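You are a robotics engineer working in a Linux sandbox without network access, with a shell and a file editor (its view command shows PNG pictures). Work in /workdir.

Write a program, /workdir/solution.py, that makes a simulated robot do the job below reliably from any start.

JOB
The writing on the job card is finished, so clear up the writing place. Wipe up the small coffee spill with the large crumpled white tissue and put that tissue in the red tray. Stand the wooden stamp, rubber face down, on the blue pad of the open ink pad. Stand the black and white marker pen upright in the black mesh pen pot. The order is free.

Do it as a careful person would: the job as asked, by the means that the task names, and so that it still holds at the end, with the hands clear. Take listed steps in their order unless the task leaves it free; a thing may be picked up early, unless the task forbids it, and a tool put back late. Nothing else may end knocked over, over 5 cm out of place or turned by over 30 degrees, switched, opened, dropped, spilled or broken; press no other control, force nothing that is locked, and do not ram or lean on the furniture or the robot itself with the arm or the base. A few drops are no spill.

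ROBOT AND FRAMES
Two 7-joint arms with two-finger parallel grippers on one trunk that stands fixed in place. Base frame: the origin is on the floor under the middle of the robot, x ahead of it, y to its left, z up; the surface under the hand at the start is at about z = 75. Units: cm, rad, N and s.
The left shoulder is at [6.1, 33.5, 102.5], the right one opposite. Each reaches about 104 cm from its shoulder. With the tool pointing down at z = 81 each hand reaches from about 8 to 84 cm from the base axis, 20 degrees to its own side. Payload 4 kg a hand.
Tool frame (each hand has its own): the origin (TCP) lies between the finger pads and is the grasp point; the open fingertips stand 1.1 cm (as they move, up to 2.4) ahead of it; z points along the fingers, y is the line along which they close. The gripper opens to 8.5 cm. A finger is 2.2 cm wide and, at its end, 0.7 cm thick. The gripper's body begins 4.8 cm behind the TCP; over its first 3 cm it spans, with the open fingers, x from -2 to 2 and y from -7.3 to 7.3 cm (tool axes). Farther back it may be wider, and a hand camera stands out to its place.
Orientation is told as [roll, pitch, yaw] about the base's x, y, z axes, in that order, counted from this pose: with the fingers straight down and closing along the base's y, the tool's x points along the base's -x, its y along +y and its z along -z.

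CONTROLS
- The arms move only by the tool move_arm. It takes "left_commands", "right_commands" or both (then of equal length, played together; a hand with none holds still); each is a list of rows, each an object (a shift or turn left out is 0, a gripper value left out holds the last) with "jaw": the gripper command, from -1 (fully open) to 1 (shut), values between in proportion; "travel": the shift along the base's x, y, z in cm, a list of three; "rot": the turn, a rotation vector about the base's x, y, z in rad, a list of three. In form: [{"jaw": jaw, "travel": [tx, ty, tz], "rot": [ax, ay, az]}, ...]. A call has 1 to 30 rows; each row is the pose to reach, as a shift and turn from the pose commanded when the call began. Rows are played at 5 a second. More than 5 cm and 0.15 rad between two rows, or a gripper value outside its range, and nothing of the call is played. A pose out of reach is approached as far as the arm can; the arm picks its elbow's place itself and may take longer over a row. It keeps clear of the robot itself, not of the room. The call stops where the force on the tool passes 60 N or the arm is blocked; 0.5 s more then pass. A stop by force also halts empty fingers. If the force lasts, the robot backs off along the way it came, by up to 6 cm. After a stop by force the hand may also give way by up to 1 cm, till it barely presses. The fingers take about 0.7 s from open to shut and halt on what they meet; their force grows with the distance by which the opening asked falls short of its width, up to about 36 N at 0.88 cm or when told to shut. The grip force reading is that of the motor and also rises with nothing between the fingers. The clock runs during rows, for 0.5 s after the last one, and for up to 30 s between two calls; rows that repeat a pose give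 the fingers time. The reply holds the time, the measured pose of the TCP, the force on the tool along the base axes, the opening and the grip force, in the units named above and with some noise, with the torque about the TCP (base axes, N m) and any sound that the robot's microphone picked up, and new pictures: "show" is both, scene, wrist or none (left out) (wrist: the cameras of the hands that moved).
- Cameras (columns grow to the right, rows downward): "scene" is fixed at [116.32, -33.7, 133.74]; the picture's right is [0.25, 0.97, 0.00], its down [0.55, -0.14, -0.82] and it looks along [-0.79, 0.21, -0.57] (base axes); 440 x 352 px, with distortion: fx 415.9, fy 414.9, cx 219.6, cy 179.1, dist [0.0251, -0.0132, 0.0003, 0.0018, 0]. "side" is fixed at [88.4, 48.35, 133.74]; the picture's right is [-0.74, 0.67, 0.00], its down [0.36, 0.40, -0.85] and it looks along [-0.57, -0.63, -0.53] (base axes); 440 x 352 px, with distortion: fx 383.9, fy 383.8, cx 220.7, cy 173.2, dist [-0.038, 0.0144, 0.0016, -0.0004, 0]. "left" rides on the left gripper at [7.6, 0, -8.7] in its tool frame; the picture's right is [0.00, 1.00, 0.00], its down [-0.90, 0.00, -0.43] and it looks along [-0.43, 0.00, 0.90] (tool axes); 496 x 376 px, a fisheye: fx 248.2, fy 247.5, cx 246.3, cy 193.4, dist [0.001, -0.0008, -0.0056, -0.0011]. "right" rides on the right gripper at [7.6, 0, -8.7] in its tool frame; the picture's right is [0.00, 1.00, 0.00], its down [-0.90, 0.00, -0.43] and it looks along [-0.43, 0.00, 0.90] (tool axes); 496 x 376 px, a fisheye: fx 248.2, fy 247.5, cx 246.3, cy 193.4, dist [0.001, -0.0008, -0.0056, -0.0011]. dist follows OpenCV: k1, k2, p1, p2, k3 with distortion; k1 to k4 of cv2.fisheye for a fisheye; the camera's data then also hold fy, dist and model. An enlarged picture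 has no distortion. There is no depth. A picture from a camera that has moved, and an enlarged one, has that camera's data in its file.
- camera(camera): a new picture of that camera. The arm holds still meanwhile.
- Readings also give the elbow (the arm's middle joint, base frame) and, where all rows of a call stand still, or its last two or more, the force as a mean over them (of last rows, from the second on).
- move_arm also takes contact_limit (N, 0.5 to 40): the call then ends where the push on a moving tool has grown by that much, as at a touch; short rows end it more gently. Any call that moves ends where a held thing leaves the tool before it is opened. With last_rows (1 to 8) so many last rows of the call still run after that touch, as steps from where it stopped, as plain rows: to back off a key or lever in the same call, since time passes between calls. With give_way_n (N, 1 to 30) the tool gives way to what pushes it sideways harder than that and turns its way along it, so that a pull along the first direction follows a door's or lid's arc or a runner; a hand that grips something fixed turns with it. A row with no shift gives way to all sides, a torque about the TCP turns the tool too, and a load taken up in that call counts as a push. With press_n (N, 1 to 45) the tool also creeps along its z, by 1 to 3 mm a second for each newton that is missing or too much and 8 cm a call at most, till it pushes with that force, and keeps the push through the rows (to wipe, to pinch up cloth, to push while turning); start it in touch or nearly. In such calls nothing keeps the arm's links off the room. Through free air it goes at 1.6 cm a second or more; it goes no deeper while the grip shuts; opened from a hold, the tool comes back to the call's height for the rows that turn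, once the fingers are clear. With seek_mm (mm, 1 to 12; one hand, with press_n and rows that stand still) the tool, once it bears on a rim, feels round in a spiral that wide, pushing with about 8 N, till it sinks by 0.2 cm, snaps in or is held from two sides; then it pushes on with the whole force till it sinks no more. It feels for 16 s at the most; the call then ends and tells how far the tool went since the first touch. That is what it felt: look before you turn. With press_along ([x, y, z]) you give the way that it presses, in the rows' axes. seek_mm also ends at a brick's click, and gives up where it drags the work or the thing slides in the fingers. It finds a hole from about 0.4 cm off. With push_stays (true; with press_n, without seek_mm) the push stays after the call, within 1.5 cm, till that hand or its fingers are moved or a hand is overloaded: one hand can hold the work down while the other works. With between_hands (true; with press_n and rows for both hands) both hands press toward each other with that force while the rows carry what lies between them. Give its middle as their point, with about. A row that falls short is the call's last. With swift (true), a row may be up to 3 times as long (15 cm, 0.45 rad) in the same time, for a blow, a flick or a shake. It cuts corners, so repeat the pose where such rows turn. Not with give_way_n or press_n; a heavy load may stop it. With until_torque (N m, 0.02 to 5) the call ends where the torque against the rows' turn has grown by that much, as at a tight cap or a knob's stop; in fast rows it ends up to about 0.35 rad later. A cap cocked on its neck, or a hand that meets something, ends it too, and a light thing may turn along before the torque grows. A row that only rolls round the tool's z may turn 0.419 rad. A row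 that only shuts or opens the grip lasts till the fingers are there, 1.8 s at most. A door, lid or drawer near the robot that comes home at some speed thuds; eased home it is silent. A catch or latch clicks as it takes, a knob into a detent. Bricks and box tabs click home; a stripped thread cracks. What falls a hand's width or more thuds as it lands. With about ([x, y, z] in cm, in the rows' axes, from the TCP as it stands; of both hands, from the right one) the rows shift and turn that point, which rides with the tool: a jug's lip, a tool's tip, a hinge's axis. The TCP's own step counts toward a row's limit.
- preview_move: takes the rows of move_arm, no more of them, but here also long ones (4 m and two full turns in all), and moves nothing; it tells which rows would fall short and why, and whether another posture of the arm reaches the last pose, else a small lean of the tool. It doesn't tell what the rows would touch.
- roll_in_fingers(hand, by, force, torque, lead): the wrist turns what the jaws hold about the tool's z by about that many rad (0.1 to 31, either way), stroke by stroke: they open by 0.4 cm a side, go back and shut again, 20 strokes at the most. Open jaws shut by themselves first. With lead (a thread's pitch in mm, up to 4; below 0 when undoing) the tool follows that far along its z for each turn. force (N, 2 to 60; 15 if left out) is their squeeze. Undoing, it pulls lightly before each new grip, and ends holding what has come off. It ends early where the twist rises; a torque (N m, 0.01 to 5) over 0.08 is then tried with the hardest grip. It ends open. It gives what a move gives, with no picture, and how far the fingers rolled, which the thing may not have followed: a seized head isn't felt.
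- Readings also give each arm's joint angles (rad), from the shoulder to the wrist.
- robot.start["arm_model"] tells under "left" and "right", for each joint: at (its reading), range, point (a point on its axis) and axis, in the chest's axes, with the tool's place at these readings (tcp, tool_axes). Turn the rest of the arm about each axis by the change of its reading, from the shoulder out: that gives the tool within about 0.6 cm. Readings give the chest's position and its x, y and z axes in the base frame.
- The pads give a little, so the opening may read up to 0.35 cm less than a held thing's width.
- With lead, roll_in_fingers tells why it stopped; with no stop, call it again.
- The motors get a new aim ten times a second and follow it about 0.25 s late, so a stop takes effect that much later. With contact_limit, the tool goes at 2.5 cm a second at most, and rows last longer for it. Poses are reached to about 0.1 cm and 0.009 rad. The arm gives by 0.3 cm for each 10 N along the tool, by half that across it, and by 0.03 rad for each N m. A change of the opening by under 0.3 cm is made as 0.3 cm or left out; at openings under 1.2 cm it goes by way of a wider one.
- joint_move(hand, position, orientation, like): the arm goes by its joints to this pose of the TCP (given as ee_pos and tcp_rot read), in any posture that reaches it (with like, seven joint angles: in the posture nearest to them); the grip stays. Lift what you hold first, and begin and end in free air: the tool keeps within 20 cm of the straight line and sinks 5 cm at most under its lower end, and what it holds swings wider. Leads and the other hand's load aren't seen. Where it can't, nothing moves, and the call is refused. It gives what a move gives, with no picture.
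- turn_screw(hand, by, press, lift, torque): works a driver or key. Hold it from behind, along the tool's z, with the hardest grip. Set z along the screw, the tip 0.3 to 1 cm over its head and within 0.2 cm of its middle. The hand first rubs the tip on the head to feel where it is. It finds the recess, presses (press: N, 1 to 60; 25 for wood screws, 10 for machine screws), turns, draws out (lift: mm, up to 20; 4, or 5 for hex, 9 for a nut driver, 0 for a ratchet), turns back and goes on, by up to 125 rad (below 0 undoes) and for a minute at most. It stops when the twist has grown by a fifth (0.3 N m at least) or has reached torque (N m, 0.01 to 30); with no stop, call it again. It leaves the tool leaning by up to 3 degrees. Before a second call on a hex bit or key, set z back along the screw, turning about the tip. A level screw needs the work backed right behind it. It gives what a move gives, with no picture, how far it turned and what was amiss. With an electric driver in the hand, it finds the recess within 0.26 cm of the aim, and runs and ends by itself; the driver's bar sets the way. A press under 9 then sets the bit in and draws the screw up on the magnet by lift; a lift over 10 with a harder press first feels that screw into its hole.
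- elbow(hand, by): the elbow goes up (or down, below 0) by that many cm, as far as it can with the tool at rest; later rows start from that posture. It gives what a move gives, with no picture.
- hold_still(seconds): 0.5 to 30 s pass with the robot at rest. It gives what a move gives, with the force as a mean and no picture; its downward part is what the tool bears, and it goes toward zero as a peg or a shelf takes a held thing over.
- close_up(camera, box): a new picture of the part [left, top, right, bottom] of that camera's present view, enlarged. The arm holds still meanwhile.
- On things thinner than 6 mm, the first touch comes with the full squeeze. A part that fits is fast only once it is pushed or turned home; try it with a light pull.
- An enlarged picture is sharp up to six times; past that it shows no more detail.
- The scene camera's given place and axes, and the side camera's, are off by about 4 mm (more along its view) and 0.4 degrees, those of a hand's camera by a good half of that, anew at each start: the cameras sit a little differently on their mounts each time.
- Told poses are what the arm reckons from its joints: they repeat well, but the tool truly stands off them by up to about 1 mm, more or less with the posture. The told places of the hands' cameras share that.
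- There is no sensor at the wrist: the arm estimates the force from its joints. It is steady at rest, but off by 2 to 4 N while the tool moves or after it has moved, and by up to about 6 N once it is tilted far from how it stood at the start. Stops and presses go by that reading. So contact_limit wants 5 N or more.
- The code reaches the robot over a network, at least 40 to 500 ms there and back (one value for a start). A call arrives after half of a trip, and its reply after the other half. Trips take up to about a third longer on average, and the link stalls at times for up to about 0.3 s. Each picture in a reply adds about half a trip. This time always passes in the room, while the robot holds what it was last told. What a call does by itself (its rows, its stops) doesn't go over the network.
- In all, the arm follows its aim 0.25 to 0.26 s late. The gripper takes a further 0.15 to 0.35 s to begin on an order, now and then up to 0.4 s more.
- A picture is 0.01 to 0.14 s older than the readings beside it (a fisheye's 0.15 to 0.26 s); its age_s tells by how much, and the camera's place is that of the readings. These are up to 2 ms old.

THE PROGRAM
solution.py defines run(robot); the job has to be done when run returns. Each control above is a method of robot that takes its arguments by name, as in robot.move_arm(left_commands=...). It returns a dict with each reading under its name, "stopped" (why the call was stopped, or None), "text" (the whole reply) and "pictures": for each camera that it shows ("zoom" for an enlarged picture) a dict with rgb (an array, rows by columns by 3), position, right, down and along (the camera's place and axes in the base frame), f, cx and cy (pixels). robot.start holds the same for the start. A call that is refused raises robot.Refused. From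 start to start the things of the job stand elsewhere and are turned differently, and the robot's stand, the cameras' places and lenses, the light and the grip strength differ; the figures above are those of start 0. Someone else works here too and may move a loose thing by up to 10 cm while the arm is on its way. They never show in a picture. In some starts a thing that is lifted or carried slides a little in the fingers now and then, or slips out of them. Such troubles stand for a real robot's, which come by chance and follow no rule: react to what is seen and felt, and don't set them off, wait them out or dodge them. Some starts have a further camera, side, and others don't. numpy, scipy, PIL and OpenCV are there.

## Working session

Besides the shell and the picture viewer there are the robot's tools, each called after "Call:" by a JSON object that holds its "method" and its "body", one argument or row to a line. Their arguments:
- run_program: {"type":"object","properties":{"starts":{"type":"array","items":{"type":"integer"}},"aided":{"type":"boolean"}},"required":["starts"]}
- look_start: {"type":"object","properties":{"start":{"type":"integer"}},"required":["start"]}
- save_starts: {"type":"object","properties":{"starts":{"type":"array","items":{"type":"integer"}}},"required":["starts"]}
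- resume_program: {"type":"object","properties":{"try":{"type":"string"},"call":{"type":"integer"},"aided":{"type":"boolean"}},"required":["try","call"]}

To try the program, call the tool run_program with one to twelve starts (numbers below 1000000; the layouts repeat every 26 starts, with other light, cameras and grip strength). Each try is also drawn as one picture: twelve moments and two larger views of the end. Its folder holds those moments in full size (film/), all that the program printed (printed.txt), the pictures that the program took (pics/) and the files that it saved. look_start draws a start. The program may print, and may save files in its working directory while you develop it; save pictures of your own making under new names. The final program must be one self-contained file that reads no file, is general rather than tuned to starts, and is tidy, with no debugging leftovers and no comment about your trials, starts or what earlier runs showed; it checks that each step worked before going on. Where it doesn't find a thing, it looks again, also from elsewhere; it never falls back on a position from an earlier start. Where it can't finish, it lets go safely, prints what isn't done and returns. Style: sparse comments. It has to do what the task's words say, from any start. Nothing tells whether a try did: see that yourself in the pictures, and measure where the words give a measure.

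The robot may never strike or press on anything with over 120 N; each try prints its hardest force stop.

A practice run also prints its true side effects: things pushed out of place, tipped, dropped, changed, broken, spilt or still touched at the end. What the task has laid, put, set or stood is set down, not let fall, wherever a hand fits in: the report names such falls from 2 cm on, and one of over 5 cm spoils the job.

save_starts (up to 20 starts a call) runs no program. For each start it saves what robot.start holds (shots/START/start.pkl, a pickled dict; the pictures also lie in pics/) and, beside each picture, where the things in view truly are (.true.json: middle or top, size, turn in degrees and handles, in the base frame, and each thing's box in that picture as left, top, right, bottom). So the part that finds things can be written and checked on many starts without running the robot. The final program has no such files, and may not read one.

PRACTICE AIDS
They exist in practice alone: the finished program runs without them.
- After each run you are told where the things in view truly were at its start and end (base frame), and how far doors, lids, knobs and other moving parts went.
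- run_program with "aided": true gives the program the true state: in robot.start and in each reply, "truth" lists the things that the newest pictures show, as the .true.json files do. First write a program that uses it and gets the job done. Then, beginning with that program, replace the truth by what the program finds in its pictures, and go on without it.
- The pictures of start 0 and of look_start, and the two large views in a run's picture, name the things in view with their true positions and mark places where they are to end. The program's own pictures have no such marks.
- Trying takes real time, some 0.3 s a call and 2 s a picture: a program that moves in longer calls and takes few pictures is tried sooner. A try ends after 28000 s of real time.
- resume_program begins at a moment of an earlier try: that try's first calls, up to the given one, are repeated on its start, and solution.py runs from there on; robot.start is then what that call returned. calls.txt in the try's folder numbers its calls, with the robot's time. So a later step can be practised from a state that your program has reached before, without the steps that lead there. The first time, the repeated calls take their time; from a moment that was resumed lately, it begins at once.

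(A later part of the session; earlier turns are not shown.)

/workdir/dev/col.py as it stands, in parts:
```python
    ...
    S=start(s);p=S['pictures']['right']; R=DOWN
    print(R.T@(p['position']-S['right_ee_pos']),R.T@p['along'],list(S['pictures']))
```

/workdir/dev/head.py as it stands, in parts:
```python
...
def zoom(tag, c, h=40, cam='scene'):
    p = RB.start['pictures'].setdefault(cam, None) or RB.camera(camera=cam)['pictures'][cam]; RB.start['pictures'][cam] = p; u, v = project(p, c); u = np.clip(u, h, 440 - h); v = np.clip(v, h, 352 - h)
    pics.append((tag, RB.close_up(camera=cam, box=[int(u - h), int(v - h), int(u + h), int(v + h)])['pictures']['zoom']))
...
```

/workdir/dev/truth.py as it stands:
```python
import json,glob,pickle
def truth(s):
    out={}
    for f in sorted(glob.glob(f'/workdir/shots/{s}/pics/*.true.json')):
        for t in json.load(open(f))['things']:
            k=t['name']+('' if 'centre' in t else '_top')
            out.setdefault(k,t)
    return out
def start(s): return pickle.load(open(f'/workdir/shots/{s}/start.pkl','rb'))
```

```bash
cd /workdir/dev; cat > p1.py <<'E'
"""Clears the writing place: stamp onto the ink pad, marker into the pen pot,
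spill wiped up with the tissue, tissue into the red tray.

The right arm does the work and finds everything with its hand camera.
Units are cm and rad. A hand pose is [x, y, z, yaw, pitch].
"""
from dataclasses import dataclass

import cv2
import numpy as np
from scipy import ndimage
from scipy.spatial.transform import Rotation

TABLE = 75.0
UP = np.array([0.0, 0.0, 1.0])
DOWN = np.diag([-1.0, 1.0, -1.0])
WORK_AREA = (16.0, 84.0, -68.0, 36.0)

PAD_SIZE, PAD_TOP = (9.6, 5.8), TABLE + 1.4
TRAY_SIZE, TRAY_FLOOR, TRAY_RIM = (11.0, 8.5), TABLE + 0.4, TABLE + 2.8
POT_RADIUS, POT_FLOOR, POT_RIM = 4.0, TABLE + 0.4, TABLE + 9.8
CARD_SIZE = (12.7, 9.0)
STAMP_BLOCK, STAMP_KNOB, STAMP_HEIGHT = (6.0, 3.2), 6.4, 7.8
MARKER_LENGTH, MARKER_RADIUS, MARKER_CAP, MARKER_PLUG = 13.5, 0.9, 4.9, 0.85


# ---------------------------------------------------------------- geometry

def ramp(value, zero, one):
    return np.clip((value - zero) / (one - zero), 0, 1)


def wrap(angle, period=2 * np.pi):
    return (angle + period / 2) % period - period / 2


def heading(angle):
    return np.array([np.cos(angle), np.sin(angle), 0.0])


def turn(yaw, pitch=0.0, roll=0.0):
    return Rotation.from_euler("xyz", [roll, pitch, yaw]).as_matrix()


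def axes(pose):
    """Tool axes. The camera is on the side opposite to heading(yaw); a pitch above 0 points the fingers to that side."""
    return turn(pose[3], pose[4]) @ DOWN


def pose_at(point, yaw, pitch=0.0, offset=(0.0, 0.0, 0.0)):
    """The hand pose that puts `offset` (tool frame) at `point`."""
    return np.r_[np.asarray(point) - turn(yaw, pitch) @ DOWN @ np.asarray(offset), yaw, pitch]


def shifted(pose, shift):
    return pose + np.r_[shift, 0.0, 0.0]


def apart(a, b):
    return float(np.hypot(a[0] - b[0], a[1] - b[1]))


def box_corners(xs, ys, zs):
    return np.array([[x, y, z] for x in xs for y in ys for z in zs], float)


def finger_reach(width):
    """How far the fingertips stand ahead of the TCP."""
    return np.sqrt(5.7 ** 2 - (width / 2 - 0.6) ** 2) - 3.3


def climb(score, start, steps, halvings=4):
    """Pattern search for a maximum."""
    best, steps = np.array(start, float), np.array(steps, float)
    top = score(best)
    for _ in range(halvings):
        for _ in range(12):
            before = top
            for step in np.r_[np.diag(steps), -np.diag(steps)]:
                value = score(best + step)
                if value > top:
                    best, top = best + step, value
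            if top == before:
                break
        steps /= 2
    return best, top


@dataclass
class Thing:
    at: np.ndarray
    yaw: float = 0.0
    score: float = 0.0
    size: tuple = (0.0, 0.0)
    lying: str = ""

    def local(self, points):
        return (np.asarray(points) - self.at) @ turn(self.yaw)


class Grid:
    def __init__(self, area, step):
        self.step = step
        self.x, self.y = np.meshgrid(np.arange(area[0], area[1] + step / 2, step),
                                     np.arange(area[2], area[3] + step / 2, step), indexing="ij")

    @classmethod
    def around(cls, point, radius, step):
        if point is None:
            return cls(WORK_AREA, step)
        return cls((point[0] - radius, point[0] + radius, point[1] - radius, point[1] + radius), step)

    def points(self, z):
        return np.stack([self.x, self.y, np.full_like(self.x, z)], -1)

    def disc(self, radius):
        size = 2 * int(round(radius / self.step)) + 1
        return cv2.getStructuringElement(cv2.MORPH_ELLIPSE, (size, size))

    def patch(self, radius, yaw=0.0):
        """Coordinates of a kernel's cells along and across the direction yaw."""
        line = np.arange(-int(radius / self.step), int(radius / self.step) + 1) * self.step
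        x, y = np.meshgrid(line, line, indexing="ij")
        return x * np.cos(yaw) + y * np.sin(yaw), y * np.cos(yaw) - x * np.sin(yaw)


# ---------------------------------------------------------------- pictures

class View:
    """A picture with colours taken relative to the green table's."""

    def __init__(self, picture, pose=None, width=None):
        self.camera, self.pose = picture, pose
        self.frame = np.array([picture["right"], picture["down"], picture["along"]], float).T
        rgb = cv2.GaussianBlur(picture["rgb"].astype(np.float32), (0, 0), 0.7) + 2
        r, g, b = rgb.transpose(2, 0, 1)
        green = (g > 1.35 * r) & (g > 0.85 * b) & (g > 25)
        table = np.median(rgb[green], 0) if green.sum() > 200 else np.array([50.0, 110.0, 106.0])
        cast = float(table[2] / table[1] / 0.96)
        r, g, b = r * cast / table[1], g / table[1], b / cast / table[1]
        self.rgb = np.dstack([r, g, b]).astype(np.float32)
        red, blue = r / g, b / g
        neutral = ramp(red, 0.68, 0.88) * ramp(red, 1.45, 1.25) * ramp(blue, 1.3, 1.15)
        self.maps = {
            "table": ramp(red, 0.9, 0.8) * ramp(blue, 1.2, 1.1) * ramp(blue, 0.75, 0.85) * ramp(g, 0.35, 0.5),
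            "blue": ramp(blue, 1.2, 1.4) * ramp(red, 1.1, 0.95),
            "red": ramp(red, 1.4, 1.8) * ramp(blue, 0.68, 0.78),
            "wood": ramp(r / b, 1.25, 1.5) * ramp(red, 0.95, 1.05) * ramp(red, 1.7, 1.55) * ramp(blue, 0.9, 0.82) * ramp(g, 0.25, 0.4),
            "pale": ramp(g, 1.05, 1.45) * ramp(red, 0.84, 0.93) * ramp(r / b, 1.55, 1.35) * ramp(blue, 1.2, 1.1),
            "dark": ramp(g, 1.45, 1.1) * np.maximum(neutral * ramp(r / b, 1.6, 1.35), ramp(g, 0.6, 0.4) * ramp(red, 1.6, 1.3)),
            "stain": ramp(g, 0.95, 0.6) * ramp(red, 0.6, 0.8) * ramp(red, 1.7, 1.5),
        }
        self.clear = self._clear_of_hand(width)

    def _clear_of_hand(self, width):
        rows, columns = self.rgb.shape[:2]
        clear = np.ones((rows, columns), np.uint8)
        if self.pose is None:
            return clear
        v, u = np.mgrid[:rows, :columns]
        clear[np.hypot(u - self.camera["cx"], v - self.camera["cy"]) > 0.98 * self.camera["f"]] = 0
        tool, tip = axes(self.pose).T, finger_reach(width)
        for side in (-1, 1):
            finger = np.r_[box_corners((-1.35, 1.35), side * (width / 2 + np.array([-0.25, 1.0])), (tip + 0.2, tip - 4.5)),
                           box_corners((-1.5, 1.5), (side * (width / 2 + 1.9),), (tip - 2.5,))]
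            links = box_corners((-2, 2.1), side * (width / 2 + np.array([0.0, 2.0, 4.5])), (tip - 3.4, -7.5))
            for part in (finger, links):
                cv2.fillConvexPoly(clear, cv2.convexHull(self.project(self.pose[:3] + part @ tool).astype(np.int32)), 0)
        clear[int(self.project(self.pose[:3] + np.array([0.0, 0.0, -2.5]) @ tool)[1]):] = 0
        return clear

    def project(self, points):
        c = self.camera
        x, y, z = np.moveaxis((np.asarray(points, float) - c["position"]) @ self.frame, -1, 0)
        k = c.get("dist", (0, 0, 0, 0, 0))
        if c.get("model") == "fisheye":
            r = np.hypot(x, y) + 1e-9
            t = np.minimum(np.arctan2(r, z), 1.4)
            s = t * t
            scale = t * (1 + s * (k[0] + s * (k[1] + s * (k[2] + s * k[3])))) / r
            x, y = x * scale, y * scale
        else:
            z = np.maximum(z, 1e-3)
            x, y = x / z, y / z
            s = np.minimum(x * x + y * y, 1.0)
            scale = 1 + s * (k[0] + s * (k[1] + s * k[4]))
            x, y = (x * scale + 2 * k[2] * x * y + k[3] * (s + 2 * x * x),
                    y * scale + 2 * k[3] * x * y + k[2] * (s + 2 * y * y))
        return np.stack([c["cx"] + c["f"] * x, c["cy"] + c.get("fy", c["f"]) * y], -1)

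    def sample(self, image, points):
        """Values of an image at a 2-D array of points, and where these are in plain view."""
        pixels = np.clip(self.project(points), -10, 5000).astype(np.float32)
        values = cv2.remap(image, pixels, None, cv2.INTER_LINEAR, borderMode=cv2.BORDER_REPLICATE)
        return values, cv2.remap(self.clear, pixels, None, cv2.INTER_NEAREST) > 0

    def hide(self, mask, margin=2):
        self.clear[cv2.dilate(mask.astype(np.uint8), np.ones((2 * margin + 1,) * 2, np.uint8)) > 0] = 0


def plan_view(views, colour, grid, z, unseen, least=False):
    """A colour map projected onto the level z: the mean over the views, or the least."""
    stack = np.ma.stack([np.ma.masked_array(values, ~seen) for values, seen in
                         (view.sample(view.maps[colour], grid.points(z)) for view in views)])
    return (stack.min(0) if least else stack.mean(0)).filled(unseen).astype(np.float32)


def box(u, v, length, width, middle=0.0):
    return ramp(length / 2 - abs(u - middle), -0.15, 0.15) * ramp(width / 2 - abs(v), -0.15, 0.15)


def ring(u, v, inner, outer):
    r = np.hypot(u, v)
    return ramp(r - inner, -0.15, 0.15) * ramp(outer - r, -0.15, 0.15)


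def unit(kernel):
    return kernel / kernel.sum()


def outlined(u, v, length, width, middle=0.0, border=1.2):
    inside = box(u, v, length, width, middle)
    return unit(inside) - unit(box(u, v, length + 2 * border, width + 2 * border, middle) - inside)


def match(views, near, layers, kernels, period, least, z=TABLE):
    """Finds the place and turn at which kernels(u, v) fit the layers (colour, level) best."""
    reach = 9.0

    def best(grid, yaws, margin):
        maps = [plan_view(views, colour, grid, level, 0.3) for colour, level in layers]
        found = None
        for yaw in yaws:
            fit = sum(cv2.filter2D(image, -1, kernel.astype(np.float32), borderType=cv2.BORDER_REPLICATE)
                      for image, kernel in zip(maps, kernels(*grid.patch(reach, yaw))))
            if margin:
                fit[:margin] = fit[-margin:] = fit[:, :margin] = fit[:, -margin:] = -1
            cell = np.unravel_index(fit.argmax(), fit.shape)
            if found is None or fit[cell] > found.score:
                found = Thing(np.array([grid.x[cell], grid.y[cell], z]), yaw, float(fit[cell]))
        return found

    rough = best(Grid.around(near, 21, 0.4 if period else 0.2), np.arange(0, period, np.radians(10)) if period else [0.0], 0)
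    fine = best(Grid.around(rough.at, reach + 1.2, 0.15), rough.yaw + np.radians(np.arange(-7.5, 8, 1.5) if period else [0]), int(reach / 0.15))
    return fine if fine.score > least else None


# ---------------------------------------------------------------- finding the things

def find_pad(views, near=None):
    return match(views, near, [("blue", PAD_TOP)], lambda u, v: [outlined(u, v, *PAD_SIZE)], np.pi, 0.45, PAD_TOP)


def find_tray(views, near=None):
    def kernels(u, v):
        return [outlined(u, v, *TRAY_SIZE) / 2, outlined(u, v, TRAY_SIZE[0] - 0.6, TRAY_SIZE[1] - 0.6) / 2]
    return match(views, near, [("red", TRAY_RIM), ("red", TABLE + 0.5)], kernels, np.pi, 0.35, TRAY_FLOOR)


def find_card(views, near=None):
    return match(views, near, [("pale", TABLE)], lambda u, v: [outlined(u, v, *CARD_SIZE)], np.pi, 0.45)


def find_pot(views, near=None):
    def kernels(u, v):
        rim = unit(ring(u, v, 3.5, 4.0)) - 0.65 * unit(ring(u, v, 4.25, 4.9)) - 0.35 * unit(ring(u, v, 2.7, 3.25))
        return [0.7 * rim, 0.3 * (unit(ring(u, v, -1, 3.6)) - unit(ring(u, v, 4.2, 5.2)))]
    return match(views, near, [("dark", POT_RIM - 0.2), ("dark", POT_FLOOR)], kernels, 0, 0.25, POT_FLOOR)


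def find_marker(views, near=None):
    """The marker lying down; its yaw points to the cap."""
    barrel = MARKER_LENGTH - MARKER_CAP - MARKER_PLUG

    def kernels(u, v):
        cap = outlined(u, v, MARKER_CAP, 2 * MARKER_RADIUS, (MARKER_LENGTH - MARKER_CAP) / 2, 0.8)
        plug = outlined(u, v, MARKER_PLUG, 1.6, (MARKER_PLUG - MARKER_LENGTH) / 2, 0.6)
        white = unit(box(u, v, barrel, 1.5, (MARKER_PLUG - MARKER_CAP) / 2))
        return [0.5 * cap + 0.2 * plug, 0.3 * white]
    level = TABLE + MARKER_RADIUS
    return match(views, near, [("dark", level + 0.2), ("pale", level + 0.4)], kernels, 2 * np.pi, 0.58, level)


def find_spill(views, near=None):
    def kernels(u, v):
        return [0.6 * unit(ring(u, v, -1, 0.9)) - 0.6 * unit(ring(u, v, 2.4, 3.4)), 0.4 * unit(ring(u, v, 2.4, 3.4))]
    spill = match(views, near, [("stain", TABLE), ("table", TABLE)], kernels, 0, 0.66)
    if spill:
        grid = Grid.around(spill.at, 2.6, 0.1)
        stain = plan_view(views, "stain", grid, TABLE, 0) > 0.4
        if stain.any():
            spill.at = grid.points(TABLE)[stain].mean(0)
    return spill


def blob_shape(points):
    """Middle, direction, length and width of a cloud of points on a level."""
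    middle = points.mean(0)
    along = np.linalg.eigh(np.cov((points - middle)[:, :2].T))[1][:, 1]
    thing = Thing(middle, float(np.arctan2(along[1], along[0])))
    low, high = np.percentile(thing.local(points), [1, 99], axis=0)
    thing.at = middle + turn(thing.yaw) @ ((low + high) / 2)
    thing.size = tuple((high - low)[:2])
    return thing


def find_tissue(views, near=None, level=TABLE + 1.4):
    """A pale, narrow blob. Broad pale things (card, mug, cloth, tub) and the marker are taken away first."""
    grid = Grid.around(near, 22, 0.2)
    pale = plan_view(views, "pale", grid, level, -1, least=True)
    unseen = pale < 0
    mask = cv2.morphologyEx((pale > 0.4).astype(np.uint8), cv2.MORPH_CLOSE, grid.disc(0.2))
    solid = ndimage.binary_fill_holes(cv2.morphologyEx(mask, cv2.MORPH_CLOSE, grid.disc(0.4))).astype(np.uint8)
    broad = np.zeros_like(mask)
    for yaw in np.radians(np.arange(0, 90, 7.5)):
        broad |= cv2.morphologyEx(solid, cv2.MORPH_OPEN, (box(*grid.patch(5, yaw), 5.8, 5.8) > 0.5).astype(np.uint8))
    card = find_card(views, near)
    if card:
        u, v, _ = np.moveaxis(card.local(grid.points(TABLE)), -1, 0)
        broad |= (box(u, v, *CARD_SIZE) > 0.5).astype(np.uint8)
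    mask[cv2.dilate(broad, grid.disc(0.4)) > 0] = 0
    labels, count = ndimage.label(cv2.morphologyEx(mask, cv2.MORPH_OPEN, grid.disc(0.4)))
    ground = np.maximum(plan_view(views, "table", grid, level, 0.5), plan_view(views, "red", grid, level, 0))
    found = []
    for label in range(1, count + 1):
        blob = labels == label
        area = blob.sum() * grid.step ** 2
        if not 5 < area < 60:
            continue
        thing = blob_shape(grid.points(level)[blob])
        border = (cv2.dilate(blob.astype(np.uint8), grid.disc(1.4)) > cv2.dilate(blob.astype(np.uint8), grid.disc(0.6)))
        thing.score = float(ground[border].mean() * ramp(area, 3, 14) * ramp(thing.size[0], 17, 14)
                            * ramp(thing.size[1], 1.2, 2.0) * (1 - unseen[border].mean() / 2))
        if near is not None:
            thing.score *= float(ramp(apart(thing.at, near), 45, 0))
        found.append(thing)
    best = max(found, key=lambda thing: thing.score, default=None)
    return best if best and best.score > 0.3 else None


def lathe(*rings):
    angles = np.linspace(0, 2 * np.pi, 14, endpoint=False)
    return np.array([[r * np.cos(a), r * np.sin(a), z] for z, r in rings for a in angles])


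STAMP_PARTS = [box_corners((-2.95, 2.95), (-1.55, 1.55), (0.35, 2.3)), lathe((2.3, 0.9), (4.9, 0.85)),
               lathe((4.9, 0.85), (STAMP_KNOB, 1.6), (7.6, 1.42), (STAMP_HEIGHT, 0.4))]
STAMP_POINTS = np.concatenate(STAMP_PARTS) - STAMP_KNOB * UP
STAMP_SPLITS = np.cumsum([len(part) for part in STAMP_PARTS])[:-1]
# The stamp's resting attitudes, with the knob's height; when it lies, its foot is toward +x.
STAMP_RESTS = {"": (np.eye(3), STAMP_KNOB),
               "side": (turn(0, -np.pi / 2) @ turn(np.pi / 2), 1.6),
               "end": (turn(0, -np.pi / 2 - 0.33), 1.6)}


class Outline:
    """Tells how well the stamp, in some pose, covers the wood-coloured patch near a point of a view."""

    def __init__(self, view, point, ignore=None):
        self.view = view
        around = view.project(point + box_corners((-8, 8), (-8, 8), (-2, 2)))
        self.corner = np.clip(around.min(0), 0, np.array(view.clear.shape[::-1]) - 8).astype(int)
        far = np.maximum(around.max(0).astype(int), self.corner + 8)
        window = np.s_[self.corner[1]:far[1], self.corner[0]:far[0]]
        wood = (view.maps["wood"][window] > 0.5).astype(np.uint8)
        wood = cv2.morphologyEx(wood, cv2.MORPH_CLOSE, np.ones((3, 3), np.uint8))
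        labels, count = ndimage.label(ndimage.binary_fill_holes(wood))
        areas = np.bincount(labels.ravel(), minlength=2)[1:]
        self.counts = view.clear[window] > 0
        if ignore is not None:
            self.counts &= ~ignore[window] | (labels > 0)
        self.wood = np.isin(labels, 1 + np.flatnonzero(areas > 0.1 * areas.max())) & self.counts

    def overlap(self, knob, attitude):
        pixels = (self.view.project(knob + STAMP_POINTS @ attitude.T) - self.corner) * 8
        drawn = np.zeros(self.wood.shape, np.uint8)
        for part in np.split(pixels.astype(np.int32), STAMP_SPLITS):
            cv2.fillConvexPoly(drawn, cv2.convexHull(part), 1, shift=3)
        drawn = (drawn > 0) & self.counts
        return np.count_nonzero(drawn & self.wood) / max(1, np.count_nonzero(drawn | self.wood))


def find_stamp(views, near=None, ground=lambda point: TABLE):
    """The stamp, standing or lying; its place is that of the knob."""
    grid = Grid.around(near, 21, 0.25)
    found = []
    for view in views:
        wood = (plan_view([view], "wood", grid, TABLE + 3, 0) > 0.5).astype(np.uint8)
        labels, count = ndimage.label(cv2.morphologyEx(wood, cv2.MORPH_CLOSE, grid.disc(0.5)))
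        for label in range(1, count + 1):
            if not 7 < (labels == label).sum() * grid.step ** 2 < 50:
                continue
            middle = grid.points(TABLE + 3)[labels == label].mean(0)
            outline, floor = Outline(view, middle), ground(middle)
            for lying, (attitude, height) in STAMP_RESTS.items():
                def fit(p):
                    return outline.overlap(np.array([p[0], p[1], floor + height]), turn(p[2]) @ attitude)
                yaws = np.arange(0, 2 * np.pi if lying else np.pi, np.pi / 6)
                first = max((np.r_[(middle - (3.4 if lying else 0) * heading(yaw))[:2], yaw] for yaw in yaws), key=fit)
                p, score = climb(fit, first, (0.8, 0.8, 0.25))
                seen = view.sample(view.maps["wood"], (middle + box_corners((-3, 0, 3), (-3, 0, 3), (0,)))[None])[1].mean()
                score *= (0.96 if lying else 1) * (0.7 + 0.3 * seen)
                found.append(Thing(np.array([p[0], p[1], floor + height]), p[2], score, lying=lying))
    best = max(found, key=lambda thing: thing.score, default=None)
    return best if best and best.score > 0.55 else None
E
cat > t1.py <<'E'
import sys,time
from truth import *
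from p1 import *
KEY={'pad':'ink pad_top','tray':'red reject tray','pot':'pen pot','marker':'marker pen','tissue':'large crumpled tissue','stamp':'rubber stamp','card':'job card','spill':None}
PER={'pad':180,'tray':180,'pot':0,'marker':360,'tissue':0,'stamp':180,'card':180,'spill':0}
def view(S,side):
    return View(S['pictures'][side],np.r_[S[side+'_ee_pos'],0,0],S[side+'_gripper_width'])
if __name__=='__main__':
  for kind in sys.argv[1:]:
    out=[];t0=time.time()
    for s in range(40):
        S=start(s);T=truth(s); V=[view(S,'left'),view(S,'right')]
        r=globals()['find_'+kind](V)
        t=T.get(KEY[kind]); c=np.array(t.get('centre',t.get('top'))) if t else np.array(T['marker pen']['centre'])+[16,-20,0]
        if r is None: out.append(f'{s}:None'); continue
        e=r.at-c; a=wrap(np.degrees(r.yaw)-t['yaw'],PER[kind]) if PER[kind] and t else 0
        out.append(f'{s}:{e[0]:.1f},{e[1]:.1f},{a:.0f}({r.score:.2f}{r.lying})')
    print(kind,f'{(time.time()-t0)/40:.2f}s',' '.join(out))
E
python3 t1.py pad tray pot marker tissue stamp spill
```

```text
pad 0.14s 0:-0.3,-0.0,0(0.70) 1:0.1,-0.4,0(0.72) 2:-0.4,0.2,-2(0.61) 3:0.0,0.4,-0(0.74) 4:0.1,-0.1,2(0.72) 5:-0.0,0.1,0(0.74) 6:0.3,0.3,0(0.74) 7:-0.2,0.0,0(0.73) 8:0.1,0.0,0(0.72) 9:-0.0,-0.0,0(0.71) 10:0.1,-0.1,0(0.72) 11:-0.2,-0.2,-0(0.76) 12:0.1,0.0,-0(0.73) 13:-0.2,-0.0,-0(0.71) 14:-0.4,0.3,0(0.72) 15:0.7,-0.1,2(0.70) 16:-0.3,-0.2,-0(0.74) 17:-0.2,-0.2,-0(0.71) 18:0.0,-0.0,0(0.70) 19:0.2,-0.1,1(0.66) 20:0.1,-0.3,-1(0.73) 21:-0.1,-0.2,2(0.67) 22:-0.1,0.0,-2(0.71) 23:-0.1,-0.3,0(0.73) 24:-0.6,-0.1,-0(0.73) 25:-0.2,-0.1,1(0.74) 26:-0.2,-0.0,0(0.72) 27:-0.1,-0.0,0(0.68) 28:0.1,0.1,-2(0.72) 29:0.2,0.5,-0(0.76) 30:-0.2,-0.2,0(0.69) 31:-0.2,0.2,0(0.71) 32:-0.2,-0.0,0(0.71) 33:0.1,-0.1,2(0.72) 34:-0.2,0.0,0(0.73) 35:-0.2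,-0.0,0(0.71) 36:0.2,0.0,0(0.71) 37:-0.2,-0.3,1(0.74) 38:0.1,0.4,-0(0.75) 39:-0.2,-0.0,-0(0.74)
tray 0.18s 0:-0.4,0.2,0(0.59) 1:-0.2,-0.2,0(0.57) 2:0.1,-0.1,0(0.67) 3:0.0,0.2,0(0.61) 4:-0.0,-0.1,0(0.65) 5:-0.2,0.3,1(0.69) 6:0.1,0.1,0(0.66) 7:-0.4,0.1,0(0.66) 8:0.1,-0.1,0(0.69) 9:12.8,-13.1,0(0.59) 10:-0.1,-0.0,1(0.64) 11:-0.1,-0.0,-0(0.67) 12:-0.0,0.0,-1(0.61) 13:-0.3,-0.1,-1(0.63) 14:-0.4,-0.1,-0(0.66) 15:-0.1,-0.0,-1(0.63) 16:-0.4,-0.2,2(0.63) 17:-0.2,-0.2,0(0.67) 18:-0.2,0.2,-0(0.63) 19:0.2,-0.2,-1(0.65) 20:0.1,-0.5,-0(0.64) 21:-0.0,-0.1,0(0.68) 22:-0.5,-0.1,1(0.67) 23:-0.5,-0.3,-0(0.65) 24:-0.1,0.3,-0(0.61) 25:-0.1,-0.0,-0(0.70) 26:-0.4,0.0,2(0.65) 27:-0.0,-0.1,2(0.59) 28:-0.2,0.2,-2(0.75) 29:-0.1,-0.1,-2(0.58) 30:-0.2,-0.3,-1(0.65) 31:-0.2,-0.0,1(0.69) 32:-0.2,0.1,-1(0.64) 33:-0.1,-0.0,0(0.62) 34:-0.2,0.2,0(0.69) 35:12.9,-13.1,0(0.67) 36:0.1,-0.1,-0(0.67) 37:-0.2,-0.1,0(0.63) 38:-0.3,0.2,-1(0.60) 39:-0.3,-0.0,-1(0.64)
pot 0.10s 0:-0.0,0.2,0(0.54) 1:-0.0,-0.1,0(0.59) 2:0.0,1.0,0(0.40) 3:0.3,0.1,0(0.36) 4:0.1,-0.0,0(0.43) 5:-0.2,0.5,0(0.41) 6:0.2,0.1,0(0.43) 7:-0.2,0.1,0(0.37) 8:0.3,-0.2,0(0.53) 9:0.0,-0.5,0(0.33) 10:-0.0,0.3,0(0.49) 11:-0.3,0.4,0(0.34) 12:0.1,0.1,0(0.42) 13:-0.4,0.2,0(0.31) 14:-0.3,-0.3,0(0.46) 15:-0.1,-0.2,0(0.47) 16:-0.4,0.1,0(0.44) 17:-0.3,-0.1,0(0.52) 18:-0.1,-0.1,0(0.50) 19:0.1,0.0,0(0.51) 20:0.3,-0.1,0(0.54) 21:-0.2,-0.2,0(0.49) 22:-0.2,0.1,0(0.53) 23:-0.0,0.1,0(0.56) 24:None 25:-0.7,0.4,0(0.32) 26:-0.0,0.0,0(0.38) 27:-0.4,0.3,0(0.54) 28:-0.6,1.1,0(0.38) 29:-0.0,-0.1,0(0.54) 30:0.3,-0.2,0(0.45) 31:-0.0,0.1,0(0.40) 32:None 33:0.1,0.5,0(0.32) 34:0.2,0.0,0(0.48) 35:-0.2,-0.7,0(0.45) 36:-0.0,-0.2,0(0.54) 37:-0.0,0.1,0(0.45) 38:-0.3,0.1,0(0.44) 39:-0.7,0.6,0(0.33)
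marker 0.30s 0:-0.6,-0.2,0(0.64) 1:-0.1,-0.2,0(0.71) 2:0.2,0.1,0(0.72) 3:-0.3,-0.2,0(0.70) 4:-0.2,0.0,0(0.73) 5:-0.3,-0.1,0(0.75) 6:0.1,-0.0,0(0.83) 7:-0.3,0.0,0(0.69) 8:-0.1,-0.1,0(0.73) 9:-0.3,-0.0,0(0.76) 10:-0.1,-0.0,0(0.74) 11:-0.5,-0.4,-2(0.79) 12:-0.3,-0.3,2(0.75) 13:-0.4,0.0,0(0.77) 14:-0.5,0.4,-2(0.74) 15:-0.1,-0.0,0(0.78) 16:-0.6,-0.3,-2(0.72) 17:-0.4,0.1,0(0.73) 18:-0.4,0.0,0(0.75) 19:0.2,0.0,0(0.67) 20:-0.2,0.0,0(0.76) 21:-0.2,-0.1,0(0.72) 22:-0.4,-0.4,0(0.77) 23:-0.5,-0.3,0(0.74) 24:-0.7,-0.4,0(0.82) 25:-0.2,-0.2,0(0.74) 26:-0.4,-0.2,0(0.76) 27:-0.2,-0.2,0(0.76) 28:-0.1,0.2,0(0.73) 29:-0.0,-0.2,-2(0.77) 30:-0.4,-0.2,0(0.71) 31:-0.4,0.2,0(0.75) 32:-0.3,-0.0,-3(0.79) 33:-0.3,0.2,-2(0.71) 34:-0.5,-0.1,0(0.70) 35:-0.4,-0.2,0(0.72) 36:0.0,-0.3,0(0.78) 37:-0.4,-0.0,0(0.80) 38:-0.2,0.1,0(0.77) 39:-0.3,-0.1,0(0.76)
tissue 0.28s 0:-0.2,-0.1,0(0.78) 1:0.6,-0.3,0(0.78) 2:0.4,0.3,0(0.81) 3:0.1,0.0,0(0.69) 4:0.7,-0.1,0(0.77) 5:0.3,-0.0,0(0.77) 6:0.5,0.2,0(0.79) 7:0.4,-0.2,0(0.84) 8:0.3,-0.0,0(0.91) 9:-0.1,-0.1,0(0.95) 10:0.3,-0.2,0(0.86) 11:-0.5,-0.5,0(0.95) 12:17.4,-32.6,0(0.45) 13:-0.1,-0.3,0(0.93) 14:0.8,0.2,0(0.61) 15:0.1,0.1,0(0.94) 16:0.4,-0.3,0(0.77) 17:0.4,0.1,0(0.74) 18:0.2,-0.0,0(0.78) 19:1.1,-0.1,0(0.80) 20:0.9,0.0,0(0.65) 21:0.5,-0.2,0(0.82) 22:-0.3,-0.0,0(0.75) 23:0.3,-0.4,0(0.78) 24:-0.5,-0.3,0(0.91) 25:0.4,-0.2,0(0.77) 26:0.4,-0.2,0(0.79) 27:-1.6,0.4,0(0.67) 28:0.5,0.1,0(0.79) 29:-0.1,-0.3,0(0.92) 30:0.1,-0.1,0(0.87) 31:0.4,0.2,0(0.83) 32:0.1,0.0,0(0.79) 33:0.2,0.1,0(0.84) 34:-0.1,0.1,0(0.86) 35:0.5,-0.2,0(0.85) 36:-1.1,0.2,0(0.54) 37:-0.3,-0.1,0(0.77) 38:0.6,-0.0,0(0.79) 39:0.4,-0.3,0(0.80)
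stamp 0.08s 0:-0.2,0.9,9(0.80) 1:-0.0,-0.5,6(0.84) 2:0.0,1.0,-11(0.80) 3:-0.0,0.0,-6(0.85) 4:-0.2,-0.0,-4(0.92) 5:-0.2,-0.2,-6(0.79) 6:0.1,0.6,-5(0.82) 7:-0.0,0.1,5(0.81) 8:-0.1,-0.1,3(0.87) 9:-0.6,-0.0,8(0.78) 10:0.2,-0.1,1(0.88) 11:-0.1,-0.1,-0(0.82) 12:0.1,0.1,-8(0.83) 13:-0.2,-0.1,-0(0.88) 14:-0.2,0.2,17(0.77) 15:0.1,-0.0,4(0.82) 16:-0.2,-0.2,11(0.82) 17:-0.4,0.1,0(0.80) 18:-0.0,0.1,-5(0.85) 19:-0.1,0.1,1(0.91) 20:0.0,-0.1,5(0.85) 21:0.1,-0.5,-7(0.82) 22:-0.7,-0.2,1(0.85) 23:-0.5,-0.1,-5(0.84) 24:None 25:-0.2,-0.2,-0(0.77) 26:-0.0,-0.2,3(0.84) 27:-0.4,0.8,2(0.82) 28:-0.5,0.4,3(0.84) 29:0.3,0.1,-3(0.84) 30:-0.3,0.5,6(0.83) 31:-0.5,0.5,-4(0.77) 32:-0.9,0.1,2(0.81) 33:-0.3,-0.1,14(0.81) 34:-0.2,-0.3,-2(0.87) 35:0.1,-0.1,3(0.84) 36:-0.1,0.4,1(0.83) 37:-0.1,0.0,3(0.89) 38:-0.2,0.6,-10(0.70) 39:-0.1,-0.0,-2(0.91)
spill 0.11s 0:1.7,-1.1,0(0.91) 1:1.9,-1.3,0(1.00) 2:2.3,-0.4,0(0.98) 3:-7.0,-50.7,0(0.66) 4:2.1,-0.9,0(1.00) 5:1.9,-0.7,0(0.99) 6:2.2,-0.7,0(1.00) 7:1.8,-0.8,0(0.93) 8:2.4,-0.8,0(1.00) 9:2.1,-0.9,0(0.98) 10:2.0,-0.9,0(0.99) 11:1.7,-1.1,0(0.97) 12:None 13:1.9,-0.9,0(1.00) 14:1.9,-0.6,0(1.00) 15:2.1,-0.8,0(0.98) 16:1.8,-1.0,0(1.00) 17:1.8,-1.0,0(0.70) 18:1.7,-1.0,0(0.94) 19:2.3,-1.0,0(0.90) 20:2.0,-1.1,0(0.88) 21:2.0,-1.0,0(0.92) 22:1.7,-1.0,0(1.00) 23:1.6,-1.4,0(0.93) 24:1.9,-0.6,0(0.90) 25:1.8,-0.9,0(0.94) 26:None 27:1.9,-0.6,0(0.99) 28:1.8,-0.6,0(0.98) 29:1.9,-1.1,0(1.00) 30:1.9,-1.1,0(0.97) 31:1.9,-0.6,0(0.99) 32:1.7,-0.7,0(0.98) 33:None 34:2.0,-0.6,0(1.00) 35:1.7,-0.9,0(0.83) 36:2.2,-0.8,0(1.00) 37:2.0,-1.1,0(0.99) 38:1.7,-0.2,0(0.86) 39:1.6,-0.8,0(0.94)
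```

```bash
cd /workdir/dev; cat > p2.py <<'E'


def held_stamp(view, knob, attitude):
    """Refines the pose of the stamp in the fingers; returns knob, attitude and the fit."""
    tool = axes(view.pose)
    outline = Outline(view, knob - 3 * attitude[:, 2], ignore=view.maps["dark"] > 0.5)

    def placed(p):
        swing = Rotation.from_rotvec(p[3] * tool[:, 1]).as_matrix()
        return knob + tool @ p[:3], swing @ attitude @ turn(p[4])

    def fit(p):
        return outline.overlap(*placed(p)) - 0.01 * (p[0] ** 2 + 10 * p[1] ** 2 + p[2] ** 2) - 0.05 * p[3] ** 2
    firsts = [np.array([0, 0, slide, swing, 0.0]) for slide in (0, 0.8) for swing in np.radians(np.arange(-60, 61, 10))]
    p, score = max((climb(fit, first, (0.3, 0.15, 0.4, 0.1, 0.15)) for first in sorted(firsts, key=fit)[-2:]), key=lambda r: r[1])
    return (*placed(p), score)


def held_marker(view, grip, free, cap_out):
    """The marker's angle from the tool's z toward its x and its free end (tool frame), from where its
    colours change. `grip` is the gripped point and `free` the length that was left ahead of it."""
    tool = axes(view.pose)
    eye = (view.camera["position"] - view.pose[:3]) @ tool
    bearings = np.radians(np.arange(-62, 18, 0.1))
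    rays = eye * [1, 0, 1] + 14 * np.stack([np.sin(bearings), 0 * bearings, np.cos(bearings)], -1)
    strip = rays[:, None] + np.linspace(-0.45, 0.45, 7)[:, None] * [0, 1, 0]
    profile = np.log(np.median(view.sample(view.rgb, view.pose[:3] + strip @ tool.T)[0], 1))
    total = np.r_[np.zeros((1, 3)), np.cumsum(profile, 0)]
    angle, ahead, aside = (a.ravel() for a in np.meshgrid(np.radians(np.arange(-30, 66, 1.0)),
                                                          free + np.arange(-2.5, 2.6, 0.1), np.arange(-0.6, 0.7, 0.15)))
    along, normal = np.stack([np.sin(angle), np.cos(angle)], -1), np.stack([np.cos(angle), -np.sin(angle)], -1)
    end = grip[[0, 2]] + ahead[:, None] * along + aside[:, None] * normal

    def index(back):
        ray = end - back * along + 0.85 * normal - eye[[0, 2]]
        return np.clip((np.arctan2(ray[:, 0], ray[:, 1]) - bearings[0]) / (bearings[1] - bearings[0]), 14, len(bearings) - 15).astype(int)

    def mean(a, b):
        a, b = np.minimum(a, b), np.maximum(a, b) + 1
        return (total[b] - total[a]) / (b - a)[:, None]

    def rise(i):
        return (mean(i + 1, i + 4) - mean(i - 4, i - 1) + mean(i + 1, i + 12) - mean(i - 12, i - 1)) / 2
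    outer, inner = (MARKER_CAP, MARKER_PLUG) if cap_out else (MARKER_PLUG, MARKER_CAP)
    tip, first, second = index(0), index(outer), index(MARKER_LENGTH - inner)
    score = (np.clip(-rise(first)[:, 1], -1, 1.2) + 0.7 * np.clip(rise(second)[:, 1], -1, 1.2)
             + 0.7 * np.clip(rise(tip).max(1), -1, 1.0) + 0.5 * np.clip((mean(first, second) - mean(tip, first))[:, 1], -1, 1.2)
             - 0.6 * aside ** 2 - 0.03 * (ahead - free) ** 2)
    best = score.argmax()
    return float(angle[best]), np.array([end[best, 0], 0, end[best, 1]]), float(score[best])


def stain_left(view, centre):
    """Area, middle and seen share of what is darker and browner than the table round `centre`."""
    grid = Grid.around(centre, 7, 0.1)
    rgb, seen = view.sample(view.rgb, grid.points(TABLE))
    blur = lambda image, sigma: cv2.GaussianBlur(image.astype(np.float32), (0, 0), sigma / grid.step)
    distance = np.hypot(grid.x - centre[0], grid.y - centre[1])
    others = np.maximum.reduce([view.sample(view.maps[name], grid.points(TABLE))[0] for name in ("red", "blue", "pale")])
    seen &= cv2.dilate((others > 0.5).astype(np.uint8), grid.disc(0.5)) == 0
    brown = blur(np.log(rgb[..., 1] / rgb[..., 2]), 0.15)
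    if not seen.any():
        return 0.0, centre, 0.0
    brown -= np.median(brown[seen])
    stain = seen & (distance < 4.5) & (brown > 0.05)
    middle = np.average(grid.points(TABLE)[stain], 0, brown[stain]) if stain.any() else centre
    return float(stain.sum() * grid.step ** 2), middle, float(seen[distance < 3].mean())


# ---------------------------------------------------------------- room for the hand

class Room:
    """Obstacles: whatever no camera has seen through to the bare table counts as taken."""

    def __init__(self):
        self.grid = Grid((8, 96, -88, 52), 1.0)
        self.levels = np.arange(TABLE + 0.5, TABLE + 40)
        self.cells = np.stack([self.grid.points(z) for z in self.levels], 2)
        self.solid = self.cells[..., 2] < TABLE + 28
        self.distance = None

    def carve(self, view):
        bare = cv2.erode((view.maps["table"] > 0.5).astype(np.uint8) & view.clear, np.ones((5, 5), np.uint8), borderValue=0)
        u, v = np.round(view.project(self.cells[self.solid])).T
        u, v = np.clip(u, 0, bare.shape[1] - 1).astype(int), np.clip(v, 0, bare.shape[0] - 1).astype(int)
        self.solid[self.solid] = bare[v, u] == 0
        self.solid = np.logical_and.accumulate(self.solid, 2)
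        self.distance = None

    def near_edge(self):
        return int(np.argmax((~self.solid[..., 0]).sum(1) > 25))

    def gaps(self, points):
        if self.distance is None:
            solid = self.solid.copy()
            solid[:self.near_edge() + 2] = False
            self.distance = ndimage.distance_transform_edt(~solid)
        return ndimage.map_coordinates(self.distance, (points - self.cells[0, 0, 0]).T, order=1, mode="nearest")

    def free_spot(self, near, taken, radius):
        """The nearest place with bare table all round it."""
        bare = ~self.solid[..., 0]
        for point in taken:
            bare &= np.hypot(self.grid.x - point[0], self.grid.y - point[1]) > 7
        room = ndimage.distance_transform_edt(np.pad(bare, 1))[1:-1, 1:-1]
        cost = np.hypot(self.grid.x - near[0], self.grid.y - near[1]) + 20 * np.maximum(0, radius - room)
        return self.grid.points(TABLE)[np.unravel_index(cost.argmin(), cost.shape)]


def hand_spheres(width, fingers):
    """The hand as spheres (x, y, z, radius) in the tool frame."""
    spheres = [(0, 0, -7, 3.3), (0, 0, -11, 4.4), (0, 0, -16, 4.8), (0, 0, -22, 4.8), (0, 0, -30, 5.5),
               (8.2, 0, -10, 2.7), (-5, 0, -10.5, 3.0)]
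    for side in (-1, 1):
        spheres += [(6, 2 * side, -16, 3.3), (0, side * (width / 4 + 3.2), -6.3, 2.2)]
        if fingers:
            spheres += [(0, side * (width / 2 + 1.3), -3, 1.8), (0, side * (width / 2 + 0.4), finger_reach(width) - 1.1, 1.2)]
    return np.array(spheres, float)


# ---------------------------------------------------------------- the arm

class Setback(Exception):
    """A step went wrong; the task it belongs to can be begun again."""


def between(start, poses, stride, swing):
    path = []
    for pose in poses:
        change = pose - start
        count = max(1, int(np.ceil(max(np.linalg.norm(change[:3]) / stride, np.hypot(*change[3:]) / swing))))
        path += [start + change * (k + 1) / count for k in range(count)]
        start = pose
    return path


class Arm:
    def __init__(self, robot, side):
        self.robot, self.side = robot, side
        self.pose = np.zeros(5)
        self.reply = robot.start
        self.pose = self.aim = self._measured()
        chest = np.array(robot.start["chest position"])
        model = robot.start["arm_model"][side]
        joints = np.array(model["point"])
        self.shoulder = chest + joints[1]
        self.span = np.linalg.norm(joints[3] - joints[1]) + np.linalg.norm(joints[5] - joints[3])
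        self.hand_length = np.linalg.norm(model["tcp"] - joints[5])

    def _measured(self):
        _, pitch, yaw = self.reply[self.side + "_tcp_rot"]
        return np.r_[self.reply[self.side + "_ee_pos"], self.pose[3] + wrap(yaw - self.pose[3]), pitch]

    @property
    def width(self):
        return self.reply[self.side + "_gripper_width"]

    @property
    def force(self):
        return np.array(self.reply[self.side + "_contact_force"])

    def stretch(self, pose):
        """How much of the arm's length the pose takes."""
        return np.linalg.norm(pose[:3] - self.hand_length * axes(pose)[:, 2] - self.shoulder) / self.span

    def _rows(self, path, width=None):
        if np.linalg.norm(self.aim[:3] - self.pose[:3]) < 0.4 and np.abs(self.aim[3:] - self.pose[3:]).max() < 0.02:
            place, tool = self.aim[:3], axes(self.aim)
        else:
            place, tool = self.pose[:3], Rotation.from_euler("xyz", self.reply[self.side + "_tcp_rot"]).as_matrix() @ DOWN
        rows, last = [], np.zeros(3)
        for pose in path:
            vector = Rotation.from_matrix(axes(pose) @ tool.T).as_rotvec()
            other = vector * (1 - 2 * np.pi / max(np.linalg.norm(vector), 1e-6))
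            last = min(vector, other, key=lambda v: np.linalg.norm(v - last))
            rows.append({"travel": (pose[:3] - place).tolist(), "rot": last.tolist()})
            if width is not None:
                rows[-1]["jaw"] = float(np.clip(1 - width / 4.25, -1, 1))
        return {self.side + "_commands": rows}

    def can_reach(self, poses):
        try:
            reply = self.robot.preview_move(**self._rows(between(self.pose, poses, 30, 0.7)))
        except self.robot.Refused:
            return False
        return "fall short" not in reply["text"]

    def play(self, path, width=None, **options):
        """Plays poses as rows; returns why the arm stopped early, if it did."""
        for first in range(0, len(path), 30):
            rows = path[first:first + 30]
            last = first + 30 >= len(path)
            extra = {key: value for key, value in options.items() if last or key != "show"}
            try:
                self.reply = self.robot.move_arm(**self._rows(rows, width), **extra)
            except self.robot.Refused as refusal:
                raise Setback(f"a move was refused: {refusal}") from None
            self.pose = rows[-1]
            self.pose = self._measured()
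            self.aim = self.pose if self.reply["stopped"] else rows[-1]
            if self.reply["stopped"]:
                return self.reply["stopped"]
        return None

    def move(self, *poses, stride=4.0, width=None, look=False):
        """A move through free air; with look, returns the hand camera's view at its end."""
        path = between(self.pose, poses, stride, 0.033 * max(stride, 3))
        stopped = self.play(path + path[-1:] * look, width, **({"show": "wrist"} if look else {}))
        if stopped:
            raise Setback(stopped)
        error = self.pose - poses[-1]
        if np.linalg.norm(error[:3]) > 1.5 or np.abs(error[3:]).max() > 0.12:
            raise Setback("the arm fell short of its aim")
        return self._view(self.reply) if look else None

    def feel(self, goal, stride=0.5, limit=6):
        """Moves toward the goal till something is touched; returns the distance left."""
        for _ in range(3):
            resting = self.force
            stopped = self.play(between(self.pose, [goal], stride, 0.1), contact_limit=limit)
            left = float(np.linalg.norm(self.pose[:3] - goal[:3]))
            if stopped and "force" not in stopped:
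                raise Setback(stopped)
            if not stopped or left < 0.3:
                break
            before = self.pose
            stopped = self.play(between(self.pose, [self.pose + (goal - self.pose) * min(1, 0.5 / left)], 0.17, 0.1), contact_limit=limit)
            if stopped or np.linalg.norm(self.force - resting) > limit:
                break
        return float(np.linalg.norm(self.pose[:3] - goal[:3]))

    def grip(self, width):
        self.play([self.aim] * 5, width)
        if self.reply[self.side + "_gripper_force"] < 5 and abs(self.width - width) > 0.5:
            self.play([self.aim] * 3, width)
        return self.width

    def look(self):
        self.reply = {**self.reply, **self.robot.camera(camera=self.side)}
        return self._view(self.reply)

    def _view(self, reply):
        return View(reply["pictures"][self.side], self.pose, self.width)
E
cat > t2.py <<'E'
import glob,json,pickle
exec(open('p1.py').read()+open('p2.py').read())
def load(f):
    c=json.load(open(f[:-4]+'.json')); c={k:(np.array(v) if isinstance(v,list) else v) for k,v in c.items()}
    c['rgb']=cv2.imread(f)[:,:,::-1].copy(); return c
def pose_of(c):
    right=c['right']; z=0.9027*c['along']-0.4303*c['down']; x=np.cross(right,z)
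    R=np.array([x,right,z]).T; p=c['position']-R@np.array([7.58,0,-8.73])
    e=Rotation.from_matrix(R@DOWN.T).as_euler('xyz'); return np.r_[p,e[2],e[1]]
if __name__=='__main__':
    import time
    a=np.radians(45)
    for f in sorted(glob.glob('../runs/006_start0/pics/*right.png'))[-4:]+sorted(glob.glob('../runs/008_start0/pics/*right.png'))[:3]:
        c=load(f); v=View(c,pose_of(c),1.7)
        grip=np.array([-1.8*np.sin(a)+0.92*np.sin(a),0,1.8*np.cos(a)+0.92*np.cos(a)])
        t=time.time();ang,tip,sc=held_marker(v,grip,10.9,True)
        print(f[-30:],np.round(v.pose,2),np.degrees(ang),np.round(tip,2),np.round(v.pose[:3]+axes(v.pose)@tip,2),round(sc,2),round(time.time()-t,2), find_pot([v],[49,-41]))
    for f in sorted(glob.glob('../runs/006_start0/pics/*right.png'))[2:5]:
        c=load(f); v=View(c,pose_of(c),3.2)
        t=time.time();k,A,sc=held_stamp(v,v.pose[:3]-0.15*UP,turn(v.pose[3]+np.pi/2))
        v.hide(v.maps['wood']>0.5)
        print(f[-14:],np.round(v.pose,2),np.round(k,2),np.round(Rotation.from_matrix(A).as_euler('xyz',degrees=True),1),round(sc,2),round(time.time()-t,2),find_pad([v],[50,-18]))
    for f in sorted(glob.glob('../runs/004_start0/pics/*right.png'))[-4:]+sorted(glob.glob('../runs/005_start0/pics/*right.png'))[-1:]:
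        c=load(f); v=View(c,pose_of(c),0.2); print(f[-14:],np.round(v.pose,2),stain_left(v,np.array([68,-10,75.])))
    # hand model overlay
    P=[f for f in sorted(glob.glob('../runs/008_start0/pics/*zoom.png'))][2:4]
    ims=[]
    pose=np.array([47.52,-39.03,88.84,-0.787,-0.787])
    for f in P:
        c=load(f); v=View(c); im=c['rgb'][:,:,::-1].copy()
        for s in hand_spheres(1.7,True):
            q=pose[:3]+axes(pose)@s[:3]; u=v.project(q); r=c['f']*s[3]/((q-c['position'])@c['along'])
            cv2.circle(im,tuple(int(x) for x in u),int(r),(0,255,255),1)
        ims.append(cv2.resize(im,(496,496)))
    for f,w in ((sorted(glob.glob('../runs/006_start0/pics/*right.png'))[1],7.0),(sorted(glob.glob('../runs/004_start0/pics/*right.png'))[-2],0.16)):
        c=load(f); v=View(c,pose_of(c),w); im=c['rgb'][:,:,::-1].copy(); im[v.clear==0,2]+=70
        ims.append(cv2.copyMakeBorder(im,0,120,0,0,0))
    cv2.imwrite('v.png',np.hstack(ims))
E
python3 t2.py
```

```text
/006_start0/pics/025_right.png [50.07  5.97 89.72 -1.57  0.78] -3.0000000000000004 [-1.25  0.   11.1 ] [50.07 12.92 80.96] 1.28 0.03 None
/006_start0/pics/027_right.png [49.98  6.   77.78 -1.58  0.78] 44.0 [6.92 0.   9.52] [50.04 17.62 75.93] 1.82 0.03 None
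/006_start0/pics/032_right.png [49.89  5.92 91.62 -1.58  0.78] 41.0 [6.62 0.   9.8 ] [49.95 17.53 89.36] 1.84 0.02 None
/006_start0/pics/035_right.png [ 48.22 -39.72  99.8   -0.78  -0.79] 37.0 [ 6.12  0.   10.37] [ 50.36 -41.86  88.15] 2.62 0.03 Thing(at=array([ 49.4, -40.8,  75.4]), yaw=np.float64(0.0), score=0.5429312586784363, size=(0.0, 0.0), lying='')
/008_start0/pics/037_right.png [ 48.24 -39.73  99.78  -0.78  -0.79] 36.0 [ 6.03  0.   10.32] [ 50.4  -41.89  88.23] 2.61 0.04 Thing(at=array([ 49.4, -40.8,  75.4]), yaw=np.float64(0.0), score=0.5406110882759094, size=(0.0, 0.0), lying='')
/008_start0/pics/038_right.png [ 48.25 -39.69  99.76  -0.78  -0.79] 36.0 [ 6.03  0.   10.32] [ 50.4  -41.84  88.21] 2.62 0.03 Thing(at=array([ 49.55, -40.95,  75.4 ]), yaw=np.float64(0.0), score=0.5328953862190247, size=(0.0, 0.0), lying='')
/008_start0/pics/048_right.png [ 47.48 -39.03  87.34  -0.78  -0.79] 38.0 [ 6.15  0.   10.34] [ 49.6  -41.14  75.69] 2.64 0.03 Thing(at=array([ 49.6, -41. ,  75.4]), yaw=np.float64(0.0), score=0.3949944078922272, size=(0.0, 0.0), lying='')
/012_right.png [37.51 11.55 86.   -0.24  0.  ] [37.6  11.61 85.55] [-2.9  0.  76.1] 0.99 0.03 None
/014_right.png [ 50.3  -18.58  85.96   0.17   0.  ] [ 50.46 -18.44  85.41] [-2.900e+00  1.000e-01  1.011e+02] 0.99 0.04 Thing(at=array([ 49.8, -18.2,  76.4]), yaw=np.float64(1.7191493132144147), score=0.5288061499595642, size=(0.0, 0.0), lying='')
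/017_right.png [ 50.32 -18.42  82.97   0.18  -0.  ] [ 50.04 -18.36  82.82] [ -6.4   0.  100. ] 1.0 0.03 None
/032_right.png [66.23 -9.01 83.95 -0.2  -0.  ] (0.7600000000000001, array([68.11104726, -7.74917166, 75.        ]), 0.11802346249555634)
/035_right.png [72.36 -8.99 87.96 -0.2  -0.  ] (8.630000000000003, array([68.4662764 , -8.84893935, 75.        ]), 0.8926413082118735)
/038_right.png [ 64.08 -39.24  88.08  -0.     0.  ] (7.910000000000002, array([68.93158428, -8.66249531, 75.        ]), 1.0)
/044_right.png [ 64.   -39.23  90.05  -0.     0.  ] (7.100000000000001, array([68.83494323, -8.74885754, 75.        ]), 1.0)
/072_right.png [66.27 -8.97 84.95 -0.2  -0.  ] (0.19000000000000003, array([ 65.84502333, -11.01303753,  75.        ]), 0.1685033771773907)
```

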